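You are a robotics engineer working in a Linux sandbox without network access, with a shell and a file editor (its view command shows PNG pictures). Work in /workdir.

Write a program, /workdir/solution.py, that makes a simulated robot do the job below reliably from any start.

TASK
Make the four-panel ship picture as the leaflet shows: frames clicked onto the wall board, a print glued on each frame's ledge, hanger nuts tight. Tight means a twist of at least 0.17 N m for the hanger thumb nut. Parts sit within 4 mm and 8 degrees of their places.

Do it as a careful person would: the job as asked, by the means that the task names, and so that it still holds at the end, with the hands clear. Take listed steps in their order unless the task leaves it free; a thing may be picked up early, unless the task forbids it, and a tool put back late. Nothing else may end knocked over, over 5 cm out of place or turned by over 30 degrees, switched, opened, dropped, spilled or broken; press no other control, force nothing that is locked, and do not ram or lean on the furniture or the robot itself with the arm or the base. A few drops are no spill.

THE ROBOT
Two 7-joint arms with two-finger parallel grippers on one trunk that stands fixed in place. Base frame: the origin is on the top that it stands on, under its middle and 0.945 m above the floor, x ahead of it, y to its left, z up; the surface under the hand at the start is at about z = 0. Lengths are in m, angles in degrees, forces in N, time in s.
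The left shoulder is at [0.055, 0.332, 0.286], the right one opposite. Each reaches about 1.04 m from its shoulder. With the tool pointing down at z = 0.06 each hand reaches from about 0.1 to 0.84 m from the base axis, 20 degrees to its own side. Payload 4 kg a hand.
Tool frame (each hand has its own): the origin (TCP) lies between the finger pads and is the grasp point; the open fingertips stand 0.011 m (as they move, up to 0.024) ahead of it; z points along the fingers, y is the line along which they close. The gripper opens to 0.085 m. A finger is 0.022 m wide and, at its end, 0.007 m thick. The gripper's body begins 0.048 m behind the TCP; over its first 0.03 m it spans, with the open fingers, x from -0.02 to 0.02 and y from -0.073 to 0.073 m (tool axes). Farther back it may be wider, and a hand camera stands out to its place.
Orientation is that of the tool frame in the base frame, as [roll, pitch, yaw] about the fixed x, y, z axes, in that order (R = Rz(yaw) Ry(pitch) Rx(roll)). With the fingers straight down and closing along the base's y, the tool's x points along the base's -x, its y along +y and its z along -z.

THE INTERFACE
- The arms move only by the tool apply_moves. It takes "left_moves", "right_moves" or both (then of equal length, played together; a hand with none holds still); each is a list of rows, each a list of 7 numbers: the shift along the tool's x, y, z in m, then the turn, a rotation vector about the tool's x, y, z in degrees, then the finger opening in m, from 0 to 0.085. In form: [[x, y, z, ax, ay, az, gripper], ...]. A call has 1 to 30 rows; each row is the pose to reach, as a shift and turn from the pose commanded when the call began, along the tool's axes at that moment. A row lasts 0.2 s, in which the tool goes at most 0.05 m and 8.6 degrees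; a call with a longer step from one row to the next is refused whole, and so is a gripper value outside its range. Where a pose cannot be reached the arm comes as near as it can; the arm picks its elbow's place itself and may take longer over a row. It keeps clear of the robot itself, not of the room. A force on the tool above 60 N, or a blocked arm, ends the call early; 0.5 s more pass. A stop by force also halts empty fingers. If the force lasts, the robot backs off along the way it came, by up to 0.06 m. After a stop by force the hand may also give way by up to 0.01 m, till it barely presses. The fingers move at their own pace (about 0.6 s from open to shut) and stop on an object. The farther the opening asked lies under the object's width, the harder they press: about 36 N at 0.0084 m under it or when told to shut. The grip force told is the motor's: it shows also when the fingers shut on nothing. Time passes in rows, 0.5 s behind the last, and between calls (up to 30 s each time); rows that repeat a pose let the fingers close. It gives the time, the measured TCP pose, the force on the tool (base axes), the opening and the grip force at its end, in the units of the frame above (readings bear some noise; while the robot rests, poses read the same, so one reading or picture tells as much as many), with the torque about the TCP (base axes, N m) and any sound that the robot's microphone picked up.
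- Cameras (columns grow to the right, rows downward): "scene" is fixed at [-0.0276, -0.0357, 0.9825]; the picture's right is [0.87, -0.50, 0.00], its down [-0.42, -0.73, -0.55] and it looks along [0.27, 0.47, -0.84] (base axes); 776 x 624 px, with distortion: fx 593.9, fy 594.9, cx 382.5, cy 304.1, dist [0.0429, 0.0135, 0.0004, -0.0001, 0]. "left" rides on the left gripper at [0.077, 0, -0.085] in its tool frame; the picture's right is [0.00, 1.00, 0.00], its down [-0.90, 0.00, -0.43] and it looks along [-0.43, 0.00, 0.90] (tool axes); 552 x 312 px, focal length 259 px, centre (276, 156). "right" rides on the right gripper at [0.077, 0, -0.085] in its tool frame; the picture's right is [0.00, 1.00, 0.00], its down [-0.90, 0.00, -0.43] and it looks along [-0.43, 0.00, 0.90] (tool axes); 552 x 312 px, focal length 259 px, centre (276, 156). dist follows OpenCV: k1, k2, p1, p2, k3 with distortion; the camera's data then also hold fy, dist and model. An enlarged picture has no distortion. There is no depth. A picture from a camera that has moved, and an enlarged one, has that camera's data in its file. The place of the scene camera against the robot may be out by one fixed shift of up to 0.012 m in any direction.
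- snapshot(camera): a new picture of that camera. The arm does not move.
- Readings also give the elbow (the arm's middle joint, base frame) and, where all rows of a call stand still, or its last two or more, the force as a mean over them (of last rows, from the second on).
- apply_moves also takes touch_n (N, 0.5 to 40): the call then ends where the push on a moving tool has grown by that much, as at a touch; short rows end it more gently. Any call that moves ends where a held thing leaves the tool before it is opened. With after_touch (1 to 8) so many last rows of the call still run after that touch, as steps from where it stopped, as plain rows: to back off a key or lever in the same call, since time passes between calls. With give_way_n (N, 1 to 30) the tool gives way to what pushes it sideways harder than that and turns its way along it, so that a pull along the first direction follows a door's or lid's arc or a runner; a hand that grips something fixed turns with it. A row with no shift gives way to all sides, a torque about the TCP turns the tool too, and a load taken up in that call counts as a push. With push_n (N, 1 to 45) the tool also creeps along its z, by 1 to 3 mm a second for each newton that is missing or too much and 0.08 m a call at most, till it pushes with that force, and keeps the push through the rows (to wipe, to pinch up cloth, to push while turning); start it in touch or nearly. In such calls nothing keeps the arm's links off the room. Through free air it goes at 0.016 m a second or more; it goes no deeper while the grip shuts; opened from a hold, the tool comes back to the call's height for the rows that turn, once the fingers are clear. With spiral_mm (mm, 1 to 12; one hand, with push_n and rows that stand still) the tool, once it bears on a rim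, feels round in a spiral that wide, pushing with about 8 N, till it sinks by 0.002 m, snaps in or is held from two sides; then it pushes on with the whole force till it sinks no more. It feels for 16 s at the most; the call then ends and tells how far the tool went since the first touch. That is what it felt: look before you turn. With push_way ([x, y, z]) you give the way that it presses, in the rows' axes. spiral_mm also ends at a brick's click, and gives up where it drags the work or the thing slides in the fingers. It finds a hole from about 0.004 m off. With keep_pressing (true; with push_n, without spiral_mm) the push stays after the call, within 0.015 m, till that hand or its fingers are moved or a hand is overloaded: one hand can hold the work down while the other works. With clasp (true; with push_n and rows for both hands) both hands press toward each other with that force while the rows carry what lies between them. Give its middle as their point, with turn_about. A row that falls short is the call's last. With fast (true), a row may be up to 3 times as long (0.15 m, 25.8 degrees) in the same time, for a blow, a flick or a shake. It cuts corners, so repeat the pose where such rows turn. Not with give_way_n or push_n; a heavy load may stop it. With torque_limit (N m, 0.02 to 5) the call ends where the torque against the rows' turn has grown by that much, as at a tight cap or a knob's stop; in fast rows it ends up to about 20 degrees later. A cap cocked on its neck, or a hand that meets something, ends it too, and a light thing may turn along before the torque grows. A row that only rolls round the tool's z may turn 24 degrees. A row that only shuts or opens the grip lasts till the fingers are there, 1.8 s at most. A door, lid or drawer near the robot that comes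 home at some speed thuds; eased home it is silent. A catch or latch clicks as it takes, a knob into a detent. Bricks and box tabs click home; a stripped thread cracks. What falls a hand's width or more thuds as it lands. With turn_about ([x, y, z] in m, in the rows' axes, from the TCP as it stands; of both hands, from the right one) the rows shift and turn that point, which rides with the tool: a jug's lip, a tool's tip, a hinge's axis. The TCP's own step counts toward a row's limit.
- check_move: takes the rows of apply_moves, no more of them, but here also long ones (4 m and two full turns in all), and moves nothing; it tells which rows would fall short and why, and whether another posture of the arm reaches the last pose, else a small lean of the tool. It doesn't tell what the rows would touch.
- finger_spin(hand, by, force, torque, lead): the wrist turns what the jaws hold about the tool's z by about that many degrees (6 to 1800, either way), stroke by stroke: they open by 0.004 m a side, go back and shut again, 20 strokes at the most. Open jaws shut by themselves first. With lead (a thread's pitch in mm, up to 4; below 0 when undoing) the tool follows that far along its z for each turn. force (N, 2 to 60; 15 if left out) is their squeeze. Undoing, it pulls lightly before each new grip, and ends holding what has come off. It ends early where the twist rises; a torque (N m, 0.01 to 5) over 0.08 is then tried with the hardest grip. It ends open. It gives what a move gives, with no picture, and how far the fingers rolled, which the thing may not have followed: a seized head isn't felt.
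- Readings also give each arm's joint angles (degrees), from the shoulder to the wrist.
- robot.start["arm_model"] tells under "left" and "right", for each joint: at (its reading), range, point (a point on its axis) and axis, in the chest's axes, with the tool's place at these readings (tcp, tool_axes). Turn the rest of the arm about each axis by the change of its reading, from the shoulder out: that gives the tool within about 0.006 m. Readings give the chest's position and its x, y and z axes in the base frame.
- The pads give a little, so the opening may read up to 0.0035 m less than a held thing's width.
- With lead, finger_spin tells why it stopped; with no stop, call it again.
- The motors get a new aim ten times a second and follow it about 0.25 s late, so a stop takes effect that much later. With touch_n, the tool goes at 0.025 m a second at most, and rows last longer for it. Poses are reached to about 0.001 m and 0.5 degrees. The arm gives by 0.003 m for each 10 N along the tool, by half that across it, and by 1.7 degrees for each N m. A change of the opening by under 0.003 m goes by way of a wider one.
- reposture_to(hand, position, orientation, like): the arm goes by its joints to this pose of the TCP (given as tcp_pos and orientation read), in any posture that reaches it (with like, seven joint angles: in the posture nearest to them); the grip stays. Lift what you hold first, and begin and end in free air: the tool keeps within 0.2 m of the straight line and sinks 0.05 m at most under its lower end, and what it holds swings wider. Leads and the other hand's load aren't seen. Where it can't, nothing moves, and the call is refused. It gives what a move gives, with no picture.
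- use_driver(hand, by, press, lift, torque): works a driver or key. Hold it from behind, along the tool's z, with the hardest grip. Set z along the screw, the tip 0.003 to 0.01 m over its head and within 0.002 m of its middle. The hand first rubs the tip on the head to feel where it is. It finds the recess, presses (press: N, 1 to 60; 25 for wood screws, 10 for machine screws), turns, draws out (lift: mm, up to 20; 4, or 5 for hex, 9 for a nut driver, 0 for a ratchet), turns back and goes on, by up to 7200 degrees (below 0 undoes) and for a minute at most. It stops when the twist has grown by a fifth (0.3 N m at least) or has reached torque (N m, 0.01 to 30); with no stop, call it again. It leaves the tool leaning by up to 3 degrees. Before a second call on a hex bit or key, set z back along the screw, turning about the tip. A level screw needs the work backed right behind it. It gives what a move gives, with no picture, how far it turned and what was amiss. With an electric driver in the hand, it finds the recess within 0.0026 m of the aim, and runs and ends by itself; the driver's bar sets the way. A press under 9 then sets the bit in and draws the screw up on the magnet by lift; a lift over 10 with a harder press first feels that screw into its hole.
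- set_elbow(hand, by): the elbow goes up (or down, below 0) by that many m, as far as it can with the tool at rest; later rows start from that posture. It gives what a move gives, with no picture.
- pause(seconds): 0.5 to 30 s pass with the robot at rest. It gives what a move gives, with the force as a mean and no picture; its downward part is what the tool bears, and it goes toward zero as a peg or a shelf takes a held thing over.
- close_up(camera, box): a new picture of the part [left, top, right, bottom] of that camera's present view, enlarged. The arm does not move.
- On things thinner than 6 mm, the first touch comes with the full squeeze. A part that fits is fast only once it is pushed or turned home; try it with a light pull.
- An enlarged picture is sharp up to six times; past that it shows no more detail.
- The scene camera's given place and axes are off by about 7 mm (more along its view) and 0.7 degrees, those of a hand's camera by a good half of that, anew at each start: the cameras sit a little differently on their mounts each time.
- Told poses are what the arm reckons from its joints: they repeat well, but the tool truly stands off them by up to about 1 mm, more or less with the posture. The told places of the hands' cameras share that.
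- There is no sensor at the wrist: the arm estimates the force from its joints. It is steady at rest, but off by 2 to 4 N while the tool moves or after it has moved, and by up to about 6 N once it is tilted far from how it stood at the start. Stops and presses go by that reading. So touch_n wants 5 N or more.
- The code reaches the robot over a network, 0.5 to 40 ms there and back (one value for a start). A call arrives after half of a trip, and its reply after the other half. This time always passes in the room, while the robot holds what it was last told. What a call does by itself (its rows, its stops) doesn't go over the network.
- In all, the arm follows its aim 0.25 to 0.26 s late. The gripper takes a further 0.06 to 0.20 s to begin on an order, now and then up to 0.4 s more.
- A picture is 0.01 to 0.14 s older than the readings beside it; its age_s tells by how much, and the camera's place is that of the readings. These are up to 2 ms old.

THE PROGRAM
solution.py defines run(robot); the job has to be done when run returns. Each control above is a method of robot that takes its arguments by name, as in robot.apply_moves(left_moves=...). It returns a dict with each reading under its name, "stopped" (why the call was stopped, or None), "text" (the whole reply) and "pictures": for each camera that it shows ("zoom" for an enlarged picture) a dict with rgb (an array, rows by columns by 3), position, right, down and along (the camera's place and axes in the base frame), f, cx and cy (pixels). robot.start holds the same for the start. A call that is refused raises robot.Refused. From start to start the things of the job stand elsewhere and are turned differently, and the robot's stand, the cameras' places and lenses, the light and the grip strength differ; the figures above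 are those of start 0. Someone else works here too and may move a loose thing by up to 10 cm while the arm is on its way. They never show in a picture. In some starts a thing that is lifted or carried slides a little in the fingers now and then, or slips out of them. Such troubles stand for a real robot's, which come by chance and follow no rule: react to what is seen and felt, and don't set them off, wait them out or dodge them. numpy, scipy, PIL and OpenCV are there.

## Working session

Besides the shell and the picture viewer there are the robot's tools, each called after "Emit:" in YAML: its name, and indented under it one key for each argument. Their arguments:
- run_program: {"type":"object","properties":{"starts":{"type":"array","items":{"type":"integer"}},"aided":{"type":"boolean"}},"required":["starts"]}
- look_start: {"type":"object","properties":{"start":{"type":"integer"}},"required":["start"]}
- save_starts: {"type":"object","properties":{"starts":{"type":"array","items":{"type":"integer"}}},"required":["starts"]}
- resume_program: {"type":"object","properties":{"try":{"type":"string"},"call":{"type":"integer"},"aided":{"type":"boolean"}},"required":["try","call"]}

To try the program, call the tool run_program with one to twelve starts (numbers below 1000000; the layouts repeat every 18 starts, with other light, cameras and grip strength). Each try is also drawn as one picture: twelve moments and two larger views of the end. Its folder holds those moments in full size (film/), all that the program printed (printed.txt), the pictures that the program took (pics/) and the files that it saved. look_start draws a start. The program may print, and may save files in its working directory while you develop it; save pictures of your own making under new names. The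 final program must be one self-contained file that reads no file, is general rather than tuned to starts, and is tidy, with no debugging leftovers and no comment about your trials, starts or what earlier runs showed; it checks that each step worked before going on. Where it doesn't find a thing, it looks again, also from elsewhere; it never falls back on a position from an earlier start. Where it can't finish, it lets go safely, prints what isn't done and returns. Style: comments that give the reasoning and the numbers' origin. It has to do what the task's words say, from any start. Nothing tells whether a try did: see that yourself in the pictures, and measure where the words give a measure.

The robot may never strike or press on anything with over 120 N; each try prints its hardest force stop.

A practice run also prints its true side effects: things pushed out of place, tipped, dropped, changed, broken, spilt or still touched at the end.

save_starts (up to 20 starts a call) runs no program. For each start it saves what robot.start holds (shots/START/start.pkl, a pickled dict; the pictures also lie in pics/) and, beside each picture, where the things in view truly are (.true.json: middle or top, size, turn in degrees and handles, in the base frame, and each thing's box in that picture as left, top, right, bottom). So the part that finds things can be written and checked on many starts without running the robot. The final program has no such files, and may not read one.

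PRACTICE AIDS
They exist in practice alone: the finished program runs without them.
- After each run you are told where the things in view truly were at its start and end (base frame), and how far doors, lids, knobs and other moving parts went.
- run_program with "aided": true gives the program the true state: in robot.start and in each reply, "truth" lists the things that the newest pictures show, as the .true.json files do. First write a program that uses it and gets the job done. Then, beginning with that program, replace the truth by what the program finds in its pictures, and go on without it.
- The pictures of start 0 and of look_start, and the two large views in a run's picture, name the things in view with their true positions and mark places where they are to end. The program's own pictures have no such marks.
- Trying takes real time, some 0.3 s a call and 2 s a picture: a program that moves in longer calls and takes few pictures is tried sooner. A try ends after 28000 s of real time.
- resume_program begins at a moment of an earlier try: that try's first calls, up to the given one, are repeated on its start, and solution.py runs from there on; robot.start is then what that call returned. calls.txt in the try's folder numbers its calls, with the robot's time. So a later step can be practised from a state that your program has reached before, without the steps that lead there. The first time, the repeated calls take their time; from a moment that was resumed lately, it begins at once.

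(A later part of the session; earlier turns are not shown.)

```bash
cd /workdir; wc -l src/*.py; cat src/70_job.py
```

```text
    95 src/10_head.py
   172 src/15_parts.py
   187 src/20_kin.py
   240 src/30_arm.py
   298 src/40_vision.py
   299 src/50_scout.py
   210 src/60_move.py
   475 src/70_job.py
  1976 total


# ---------------------------------------------------------------- the job

TRIES = 8  # for each step
# How a part goes on the board: its y there, the height of its middle and its choice of turns; the height of
# what then lies under the fingers; how far the hand steps aside to see the place; from how far above the part
# is pushed home, and how hard; how far off it may look.
Seat = namedtuple("Seat", "y height turns floor aside clear force slack")
SEATS = {
    # The clips give way at about 10 N.
    FRAME: Seat(SLOT_Y, 0.025, (0, 180), 0.014, 0, 0.012, 18, 0),
    # The fingers come down on the frame's rim; from there the print sinks to the ledge.
    PRINT: Seat(SLOT_Y, 0.0338, (0,), 0.036, 0.08, 0.008, 6, 0.008),
    # The middle hole, 4 mm off the hanger's middle, goes over the stud, the small one over the pin.
    HANGER: Seat(STUD_Y + 0.004, 0.016, (0,), 0.014, 0.036, 0.022, 6, 0.0035),
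    # The nut slides over the stud's tip till it meets the thread, 6 mm above the hanger.
    NUT: Seat(STUD_Y, 0.031, range(0, 360, 30), 0.018, 0.05, 0.012, 6, 0.004),
}
# Where a part does not go home, it is offered again this far off: its chamfers catch within 1.5 mm.
NUDGES = 0.0012 * np.array([[0, 0], [0, 0], [1, 0], [-1, 0], [0, 1], [0, -1]])
# The bottle is taken by its side, and glue comes out with the nozzle down; a second hand takes it by the foot.
FOOT_GRIP = Grip(0.038, 0.06, 0.0325, shift(z=-0.0505) @ turn("z", (90, -90)), np.zeros(2), True)
SIDE_GRIP = GRIPS[BOTTLE][0]._replace(poses=SIDE[None])
NOZZLE = 0.113  # ahead of the TCP in the foot grip
DABS = list(itertools.product((-0.0265, 0.0265), (-0.045, 0, 0.045)))  # on a frame's long ledges
NUT_TURNS = 6  # the thread's pitch is 1 mm


def on_board(x, y, height):
    """Pose in the board's frame; height counts from the bench."""
    return shift(x, y, height - BOARD.size[2] / 2)


def framed(slots):
    """The board with frames on it: they hide much of it, but their edges serve as well."""
    frames = [(rectangle(0.073, 0.148, x, SLOT_Y), 0.0345, 0.014) for x in slots]
    rims = [(rectangle(0.061, 0.136, x, SLOT_Y)[::-1], 0.036, None) for x in slots]
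    return Kind(BOARD.name, BOARD.size, 360, wooden, BOARD.loops + frames, rims, faintest=0.025, blur=0.01)


class Job(Mover):
    def __init__(self, robot):
        super().__init__(robot)
        self.scene = robot.start["pictures"]["scene"]
        self.board = None
        self.glued = set()
        self.parts = {}  # (kind, x on the board): the part fitted there

    def steps(self):
        """(what, how, ...) in the leaflet's order."""
        steps = [("look the bench over", self.survey)]
        steps += [("click on frame %d" % (i + 1), self.mount, FRAME, x) for i, x in enumerate(SLOTS)]
        steps += [("glue the ledges", self.glue), ("put the glue back", self.put_bottle_back)]
        for name, x in zip(PRINTS, SLOTS):
            steps += [("lay the " + name, self.mount, PRINT, x, name), ("press the " + name, self.press_print, x)]
        steps += [("put on hanger %d" % (i + 1), self.mount, HANGER, x) for i, x in enumerate(STUDS)]
        for i, x in enumerate(STUDS):
            steps += [("put on nut %d" % (i + 1), self.mount, NUT, x), ("tighten nut %d" % (i + 1), self.tighten, x)]
        return steps + [("leave the glue in its place", self.put_bottle_back)]

    def attempt(self, what, how, *args):
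        crowded = False
        for tried in range(TRIES):
            try:
                if tried:
                    self.recover()
                if crowded:
                    self.move_bottle_away()
                how(*args)
                return True
            except Exception as trouble:  # also a refused call, or a fit that finds nothing to work on
                print("%s: %s" % (what, trouble))
                crowded = isinstance(trouble, OutOfReach) and not crowded
        return False

    def recover(self):
        """Empties both hands and takes them up from the work."""
        for arm in self.arms:
            arm.line(rest=3)
            if arm.held is not None and not arm.holds(arm.hold):
                thing, arm.held = arm.held, None
                thing.pose, thing.doubtful = arm.pose @ thing.pose, True
                thing.pose = flat(*thing.pose[:2, 3], thing.size[2] / 2, yaw_of(thing.pose))
                self.room.things.append(thing)
            if arm.held is None and arm.squeeze > 3:
                arm.grip(min(arm.opening + 0.01, OPEN))
            if arm.held is None and arm.pose[2, 3] < 0.09:
                arm.back_off()
        for arm in self.arms:
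            if arm.held is not None and arm.held.kind is BOTTLE:
                self.stand_bottle(arm)
            elif arm.held is not None:
                self.put_aside(arm)

    def survey(self):
        self.scout.survey(self.scene)
        self.board = next(thing for thing in self.room.things if thing.kind is BOARD)

    # ------------------------------------------------------------ putting parts on the board

    def see_board(self):
        """Measures the board anew, with an empty hand: each click and each turn shifts it a little."""
        board = self.board
        arm, _ = self.scout.look(board.pose[:3, 3], 0.36)
        view = arm.picture(board.kind, board.pose)
        _, pose, share, _ = view.locate(board, board.pose, 0.008, SLIDING, self.room.over(board, board.pose))
        if share > CLEAR and board not in self.scout.lost:
            board.pose = pose
        elif not self.scout.seek(board):
            raise Trouble("the wall board is not to be seen")
        for part, place in self.fitted.items():
            part.pose = board.pose @ place

    def board_from(self, arm):
        """The board's pose as it shows from close by, which shares the arm's error.

        The hand's load hides much, so what is known of the board's place counts a good deal.
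        """
        board = self.board
        _, pose, share, _ = arm.picture().locate(board, board.pose, 0.001, SLIDING / 10, self.room.over(board, board.pose))
        return pose if share > CLEAR else board.pose

    def board_by_mark(self, arm, x):
        """The board's pose going by the very thing that the load is to go on, at x along it.

        That has its own play, and camera and arm err alike for it and the load. The hand steps aside to see it.
        """
        kind, hover = arm.held.kind, arm.aim
        if kind is FRAME:
            return self.board_from(arm)
        stud = Thing(STUD, self.board.pose @ on_board(x, STUD_Y, BOARD.size[2] + STUD.size[2] / 2))
        mark = stud if kind is HANGER else self.parts[HANGER if kind is NUT else FRAME, x]
        inward = np.copysign(1, carry(inverse(hover), self.board.pose[:3, 3])[1])
        arm.line(hover @ shift(y=inward * SEATS[kind].aside))
        view = arm.picture(mark.kind, mark.pose)
        arm.line(hover)
        _, pose, share, _ = view.locate(mark, mark.pose, 0.005, SLIDING, self.room.over(mark, mark.pose))
        return pose @ inverse(mark.pose) @ self.board.pose if share > SURE else self.board_from(arm)

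    def see_load(self, arm):
        """Measures how the held part sits. Its height and lean are only believed if it has clearly slid."""
        part = arm.held
        view = arm.picture(part.kind, arm.pose @ part.pose)
        view.load, guess = [], view.tool @ part.pose
        pads = part.pose[[0, 2, 1], :3]  # it slides in the plane of the pads
        near = view.locate(part, guess, 0.003, plane=pads)
        far = view.locate(part, guess, min(0.015, part.kind.radius / 3), plane=pads)
        far = view.locate(part, far.pose, 0.003, plane=pads)
        matches, pose, share, _ = near if near.merit > 0.88 * far.merit else far
        if share < SURE:
            raise Trouble("the %s does not show in the fingers" % part.name)
        change = inverse(guess) @ pose
        lean, sunk = rotvec_of(change) @ pads[2], change[2, 3]
        lean *= abs(np.radians(lean)) * part.kind.radius > 0.0025
        sunk *= abs(sunk) > 0.0015
        pose = guess @ nudge(np.r_[change[:2, 3], sunk, lean * pads[2]])
        part.pose = inverse(view.tool) @ adjust(matches, pose, SLIDING)

    def offer(self, part, places):
        """Brings a part to one of its places on the board and pushes it down there; gives the arm."""
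        seat = SEATS[part.kind]
        arm = self.fetch(part, self.board.pose @ places)
        place = places[self.carry_to(arm, self.board.pose @ places)]

        def home():
            """A frame is heard to click. Any other part that is caught stands 4 mm high or more."""
            return "snap" in arm.text if part.kind is FRAME else arm.pose[2, 3] - tool[2, 3] < 0.0028

        for nudge_by in NUDGES:
            target = shift(*nudge_by) @ self.board_by_mark(arm, place[0, 3]) @ place
            self.see_load(arm)
            tool = target @ inverse(part.pose)
            tool[2, 3] += max(seat.floor - fingertips(tool, arm.hold.width)[:, 2].min(), 0)
            arm.creep(shift(z=seat.clear) @ tool)
            arm.true_up(shift(z=seat.clear) @ tool)
            arm.creep(shift(z=-seat.clear - 0.006) @ arm.aim, seat.force, GENTLE)
            if not home() and part.kind is not PRINT:
                arm.press(seat.force + 2, rest=5, spiral_mm=3)
            if home():
                return arm
            arm.line(LIFT @ tool)
        raise Trouble("the %s does not go home" % part.name)

    def sits(self, part, place):
        miss = inverse(self.board.pose @ place) @ part.pose
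        return (norm(miss[:3, 3]) < SEATS[part.kind].slack and tilt_of(miss) < 10
                and (part.kind is NUT or abs(yaw_of(miss)) < 8))

    def count_in(self, part, place):
        self.fitted[part], self.parts[part.kind, place[0, 3]] = place, part
        part.pose = self.board.pose @ place
        if part.kind is FRAME:
            self.board.kind = framed([x for kind, x in self.parts if kind is FRAME])

    def mount(self, kind, x, name=None):
        """Puts a part on the board, at x along it, and looks whether it stays there when it is let go."""
        if (kind, x) in self.parts:
            return
        places = on_board(x, SEATS[kind].y, SEATS[kind].height) @ turn("z", SEATS[kind].turns)
        self.see_board()
        part = self.choose(kind, self.board.pose @ places[0], name)
        if part.kind is PRINT_BACK or kind is NUT and tilt_of(part.pose) > 55:
            self.tip_over(part)
            raise Trouble("the %s had to be turned over" % part.name)
        if not self.sits(part, places[0]):
            arm = self.offer(part, places)
            self.release(arm, arm.hold.width + 0.005)  # between two frames there is no room for more
            if kind is FRAME:
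                self.count_in(part, places[0])
            arm.back_off()
            part.pose = self.board.pose @ places[0]
            if kind is not FRAME and self.scout.inspect(part) and not self.sits(part, places[0]):
                part.doubtful = True
                raise Trouble("the %s does not sit in its place" % part.name)
        self.count_in(part, places[0])

    def tip_over(self, part):
        """Stands a print that lies on its face, or a nut that is on edge, aslant on its end; from there it falls flat."""
        kind, lean, turns = (NUT, 45, range(0, 360, 30)) if part.kind is NUT else (PRINT, 65, (0, 180))
        sides = (np.eye(4), DOWN) if kind is NUT else (DOWN,)  # a nut goes on either way up
        places = np.concatenate([spot @ turn("z", each) for spot in self.spots(part, part.pose)[:2] for each in turns])
        end = shift(0, *-part.size[1:] / 2)
        leaning = places @ end @ turn("x", lean) @ inverse(end)
        targets = np.concatenate([leaning @ side @ turn("z", each) for side in sides for each in turns])
        chosen = self.set_down(self.pick(part, self.plan(part, part.pose, targets, False)), targets)
        part.kind, part.pose, part.doubtful = kind, places[chosen % len(places)], True

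    def feel(self, part, opening, y=0.0):
        """Sets the fingertips on a part's top, at y along it. Gives the arm, and by how much the top is too high."""
        grip = pinch(part.kind, (opening,) * 3, part.size[2], range(0, 360, 30), (y,), 48)
        tools, plans = part.pose @ grip.poses, []
        for arm in self.arms:
            costs, joints = arm.postures(np.stack([LIFT @ tools, tools], 1), opening,
                                         skip=[self.board, *self.fitted, arm.other])
            costs += grip.costs + arm.other.cost_of_parking
            plans.append(Plan(costs.min(), arm, grip, tools[costs.argmin()], joints[costs.argmin()]))
        cost, arm, _, tool, joints = min(plans, key=lambda plan: plan.cost)
        if not np.isfinite(cost):
            raise OutOfReach("the %s is out of reach" % part.name)
        arm.other.park()
        arm.travel(joints)
        arm.line(shift(z=0.012) @ tool, opening)
        arm.creep(shift(z=-0.006) @ tool, 6, GENTLE)
        return arm, arm.pose[2, 3] - tool[2, 3]

    def press_print(self, x):
        """Presses both ends of a print onto its glue. Where it is caught on the rim, it lies 4 mm higher."""
        part = self.parts[PRINT, x]
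        for y in (-0.038, 0.038):
            arm, high = self.feel(part, 0.036, y)
            if high > 0.002:
                arm.lift()
                self.ease_in(part, self.parts[FRAME, x])
                raise Trouble("the %s lay %.1f mm high" % (part.name, 1000 * high))
            arm.press(10, rest=5)
            arm.lift()

    def ease_in(self, part, frame):
        """Draws a print to the middle of its frame under a light push, then to and fro till it drops in.

        It has 1.5 mm of room all round, and the arm swallows about 2 mm of each stroke.
        """
        self.see_board()
        seat = part.pose
        arm, _ = self.scout.look(seat[:3, 3], 0.2)
        view = arm.picture(FRAME, frame.pose)
        lies = view.locate(part, seat, 0.005).pose
        middle = view.locate(frame, frame.pose, 0.003, SLIDING, [Thing(PRINT, lies @ shift(z=0.002))]).pose
        error = flat(*middle[:2, 3], 0, yaw_of(seat) + wrap(yaw_of(middle) - yaw_of(seat), 180)) @ inverse(
            flat(*lies[:2, 3], 0, yaw_of(lies)))
        arm, _ = self.feel(part, 0.036)
        centred = error @ arm.aim
        for along in (seat[:3, 0], seat[:3, 1]):
            for stroke in (0.004, -0.004, 0):
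                arm.press(5, shift(0, 0, arm.aim[2, 3] - centred[2, 3]) @ shift(*stroke * along) @ centred)
        arm.lift()

    def turning_plan(self, nut):
        """How the nut is best turned, in strokes as long as wrist and room allow; and their length."""
        grip, plans = GRIPS[NUT][0], []
        for arm, stroke in itertools.product(self.arms, (150, 120, 90, 60)):
            tools = nut.pose @ turn("z", np.arange(0, -stroke - 1, -15)) @ grip.poses[:, None]
            costs, joints = arm.postures(np.concatenate([LIFT @ tools[:, :1], tools], 1), grip.wide,
                                         skip=[self.board, *self.fitted, arm.other])
            costs += grip.costs + arm.other.cost_of_parking + 2000 / stroke
            plans.append((Plan(costs.min(), arm, grip, grip.poses[costs.argmin()], joints[costs.argmin()]), stroke))
        return min(plans, key=lambda plan: plan[0].cost)

    def tighten(self, x):
        """Runs the nut down, then turns on with the hardest grip till the pads slip on it.

        The arm's reading of the twist errs by more than the 0.17 N m that is asked for, but slipping can be
        felt: the nut's corners then force the fingers open by up to 1.8 mm. That takes 0.3 N m or more.
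        """
        nut = self.parts[NUT, x]
        self.see_board()
        seat = nut.pose
        if not (self.scout.inspect(nut) and gap(nut.pose, seat) < 0.003):
            nut.pose = seat
        nut.pose = flat(*nut.pose[:2, 3], 0.018 + NUT.size[2] / 2, yaw_of(seat))  # where it ends, on the hanger
        (cost, arm, grip, pose, joints), stroke = self.turning_plan(nut)
        if not np.isfinite(cost):
            raise OutOfReach("no hand can turn the nut")
        arm.other.park()
        arm.grip(grip.wide)
        arm.travel(joints)
        if arm.creep(nut.pose @ pose) > 0.002:
            raise Trouble("the fingers met something by the nut")

        def sweep(angles):
            """Clockwise about the stud, and down with its pitch. Gives the fingers' opening at the end."""
            if arm.through([nut.pose @ flat(0, 0, -angle / 360000, -angle) @ pose for angle in angles]):
                raise Trouble("the hand was stopped by the nut")
            return arm.opening

        angles, slipped = np.linspace(0, stroke, stroke // 8 + 2), False
        for turned in np.arange(0, NUT_TURNS + 3, stroke / 360):
            nearly_down = turned + stroke / 360 > NUT_TURNS - 0.3
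            arm.grip(grip.shut if nearly_down else grip.width - 0.006)
            if not arm.holds(grip):
                raise Trouble("the nut is not between the fingers")
            least = arm.opening
            for steps in angles[1:, None] if nearly_down else [angles[1:]]:
                least = min(least, sweep(steps))
                slipped = nearly_down and arm.opening > least + 0.0007  # two steps of the reading
                if slipped:
                    break
            arm.grip(grip.wide)
            if slipped:
                break
            sweep(angles[-2::-1])
        else:
            raise Trouble("the nut does not get tight")
        arm.lift()
        arm, high = self.feel(nut, 0.01)
        arm.lift()
        if high > 0.002:
            raise Trouble("the nut is stuck %.1f mm over the hanger" % (1000 * high))

    # ------------------------------------------------------------ gluing

    def hand_over(self, giver, grip):
        """The other hand takes the bottle in that grip, in free air between the arms; the nozzle points sideways."""
        bottle, taker, far = giver.held, giver.other, shift(z=-0.13)
        outward = np.sign((taker if grip is SIDE_GRIP else giver).chain.foot[1])
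        meetings = np.array([shift(x, y, z) @ turn("z", outward * bearing) @ turn("y", dip) @ turn("z", roll)
                             for x, y, z, bearing, dip, roll in itertools.product(
                                 (0.3, 0.38), (-0.05, 0.05), (0.25, 0.35), (60, 90, 120), (90, 115), (140, 180, 220))])
        tools = meetings @ inverse(bottle.pose)
        costs, giving = giver.postures(np.stack([tools, tools @ far], 1), grip.wide, skip=[taker])
        plans = []
        for pose in grip.poses:
            tools = meetings @ pose
            more, taking = taker.postures(np.stack([tools @ far, tools], 1), grip.wide, skip=[giver])
            best = (costs + more).argmin()
            plans.append((costs[best] + more[best], pose, giving[best], taking[best]))
        cost, pose, giving, taking = min(plans, key=lambda plan: plan[0])
        if not np.isfinite(cost):
            raise Trouble("the hands find no place to meet")
        giver.travel(giving)
        taker.grip(grip.wide)
        taker.travel(taking)
        taker.line(giver.pose @ bottle.pose @ pose @ shift(z=-0.05))
        if taker.creep(giver.pose @ bottle.pose @ pose, 8) < 0.003:
            taker.grip(grip.shut)
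        if not taker.holds(grip):
            taker.grip(grip.wide)
            taker.line(taker.aim @ far)
            taker.park()
            raise Trouble("the %s hand did not get the bottle" % taker.side)
        taker.held, taker.hold, bottle.pose, giver.held = bottle, grip, inverse(pose), None
        giver.grip(giver.hold.wide)
        giver.line(giver.aim @ far)
        giver.park()

    def nozzle_plan(self, arm, x):
        """How the arm best holds the nozzle to a frame's ledges: pose is that of the tool at the frame's middle.

        The fingers centre the bottle along the line that they close along, so that should cross the ledge.
        """
        choices = list(itertools.product(range(0, 360, 45), (0, 15, -15, 30, -30)))
        poses = np.array([turn("z", b) @ turn("y", tilt) @ shift(z=NOZZLE) @ DOWN for b, tilt in choices])
        points = [on_board(x, SLOT_Y, 0.09)] + [on_board(x + u, SLOT_Y + v, 0.031) for u, v in DABS]
        costs, joints = arm.postures(self.board.pose @ points @ poses[:, None], FOOT_GRIP.width, skip=[arm.other])
        costs += [10 * abs(np.cos(np.radians(b))) + 2 * TILT_COST * tilt ** 2 for b, tilt in choices]
        return Plan(costs.min(), arm, FOOT_GRIP, poses[costs.argmin()], joints[costs.argmin()])

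    def glue(self):
        bottle = self.standing_bottle()
        self.see_board()
        plans = [self.plan(bottle, bottle.pose, [bottle.pose], arms=[arm.other]) for arm in self.arms]
        costs = [plan.cost + sum(self.nozzle_plan(arm, x).cost for x in SLOTS) for arm, plan in zip(self.arms, plans)]
        if not np.isfinite(min(costs)):
            raise Trouble("the glue cannot be brought to the frames")
        arm, plan = self.arms[np.argmin(costs)], plans[np.argmin(costs)]
        bottle.pose = bottle.pose @ plan.pose @ inverse(SIDE)  # it is round: count its turn from the grip
        self.hand_over(self.pick(bottle, plan._replace(pose=SIDE)), FOOT_GRIP)
        for x in SLOTS:
            if x not in self.glued:
                self.dab(arm, x)
                self.glued.add(x)

    def dab(self, arm, x):
        """The nozzle leaves a dab wherever it touches; each touch also tells how far it stands out."""
        plan = self.nozzle_plan(arm, x)
        arm.travel(plan.joints)
        board = self.board_from(arm)
        tools = [board @ on_board(x + u, SLOT_Y + v, 0.031) @ plan.pose for u, v in DABS]
        tools.sort(key=lambda tool: -tool[:3, 3] @ tool[:3, 0])  # toward the camera's side first
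        out, clear = 0.0, 0.02
        for tool in tools:
            arm.line(tool @ shift(z=-clear - out))
            if not arm.creep(tool @ shift(z=0.009 - out), 5, GENTLE):  # no farther: the board lies 17 mm lower
                raise Trouble("the nozzle missed the ledge")
            out, clear = max((inverse(arm.pose) @ tool)[2, 3], -0.007), 0.012
            arm.line(tool @ shift(z=-clear - out))
        arm.line(LIFT @ (tools[-1] + tools[-2]) / 2)
        frame = board @ on_board(x, SLOT_Y, 0.025)
        if arm.picture(FRAME, frame).dabs(frame) < 2:  # the bottle hides the others
            raise Trouble("no glue shows on the ledge")

    def bottle_places(self, bottle):
        """Where it belongs, in all its turns. Until it is first taken up, that is where it is."""
        home = self.origins.get(BOTTLE, bottle.pose)
        return flat(*home[:2, 3], BOTTLE.size[2] / 2, yaw_of(home)) @ SPINS

    def stand_bottle(self, arm):
        if arm.hold is FOOT_GRIP:
            self.hand_over(arm, SIDE_GRIP)
            arm = arm.other
        bottle, places = arm.held, self.bottle_places(arm.held)
        as_it_was = np.isfinite(self.landings(arm, bottle, arm.hold, inverse(bottle.pose), places[:1])[0][0])
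        self.set_down(arm, places[:1] if as_it_was else places)
        bottle.doubtful = True

    def standing_bottle(self):
        """The bottle. If it has fallen over or is away from its place, it is first stood up there."""
        for _ in range(2):
            bottle = self.choose(BOTTLE, self.board.pose)
            places = self.bottle_places(bottle)
            if tilt_of(bottle.pose) < 15 and gap(bottle.pose, places[0]) < 0.03:
                return bottle
            self.stand_bottle(self.pick(bottle, self.plan(bottle, bottle.pose, places, False)))
        raise Trouble("the bottle does not stay in its place")

    def move_bottle_away(self):
        """The bottle alone is tall enough to bar a hand's way. It can wait where it is farthest from the work."""
        bottle = self.choose(BOTTLE, self.board.pose)
        work = [thing for thing in self.room.things if thing.kind in SEATS or thing is self.board]
        places = [bottle.pose] + [spot[0] for spot in self.spots(bottle, bottle.pose)]
        place = max(places, key=lambda place: min(0.15, *(to_box(place[:3, 3], t.pose, t.size) for t in work)))
        if place is not bottle.pose:
            self.set_down(self.pick(bottle, self.plan(bottle, bottle.pose, place @ SPINS)), place @ SPINS)
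            bottle.doubtful = True

    def put_bottle_back(self):
        for arm in self.arms:
            if arm.held is not None:
                self.stand_bottle(arm)
        self.standing_bottle()

    def clear_hands(self):
        self.recover()
        for arm in self.arms:
            arm.park()


def run(robot):
    job = Job(robot)
    steps = job.steps()
    while steps and job.attempt(*steps[0]):
        steps.pop(0)
    job.attempt("clear the hands", job.clear_hands)
    print("Not done: " + "; ".join(step[0] for step in steps) if steps else "The ship picture is finished.")
```

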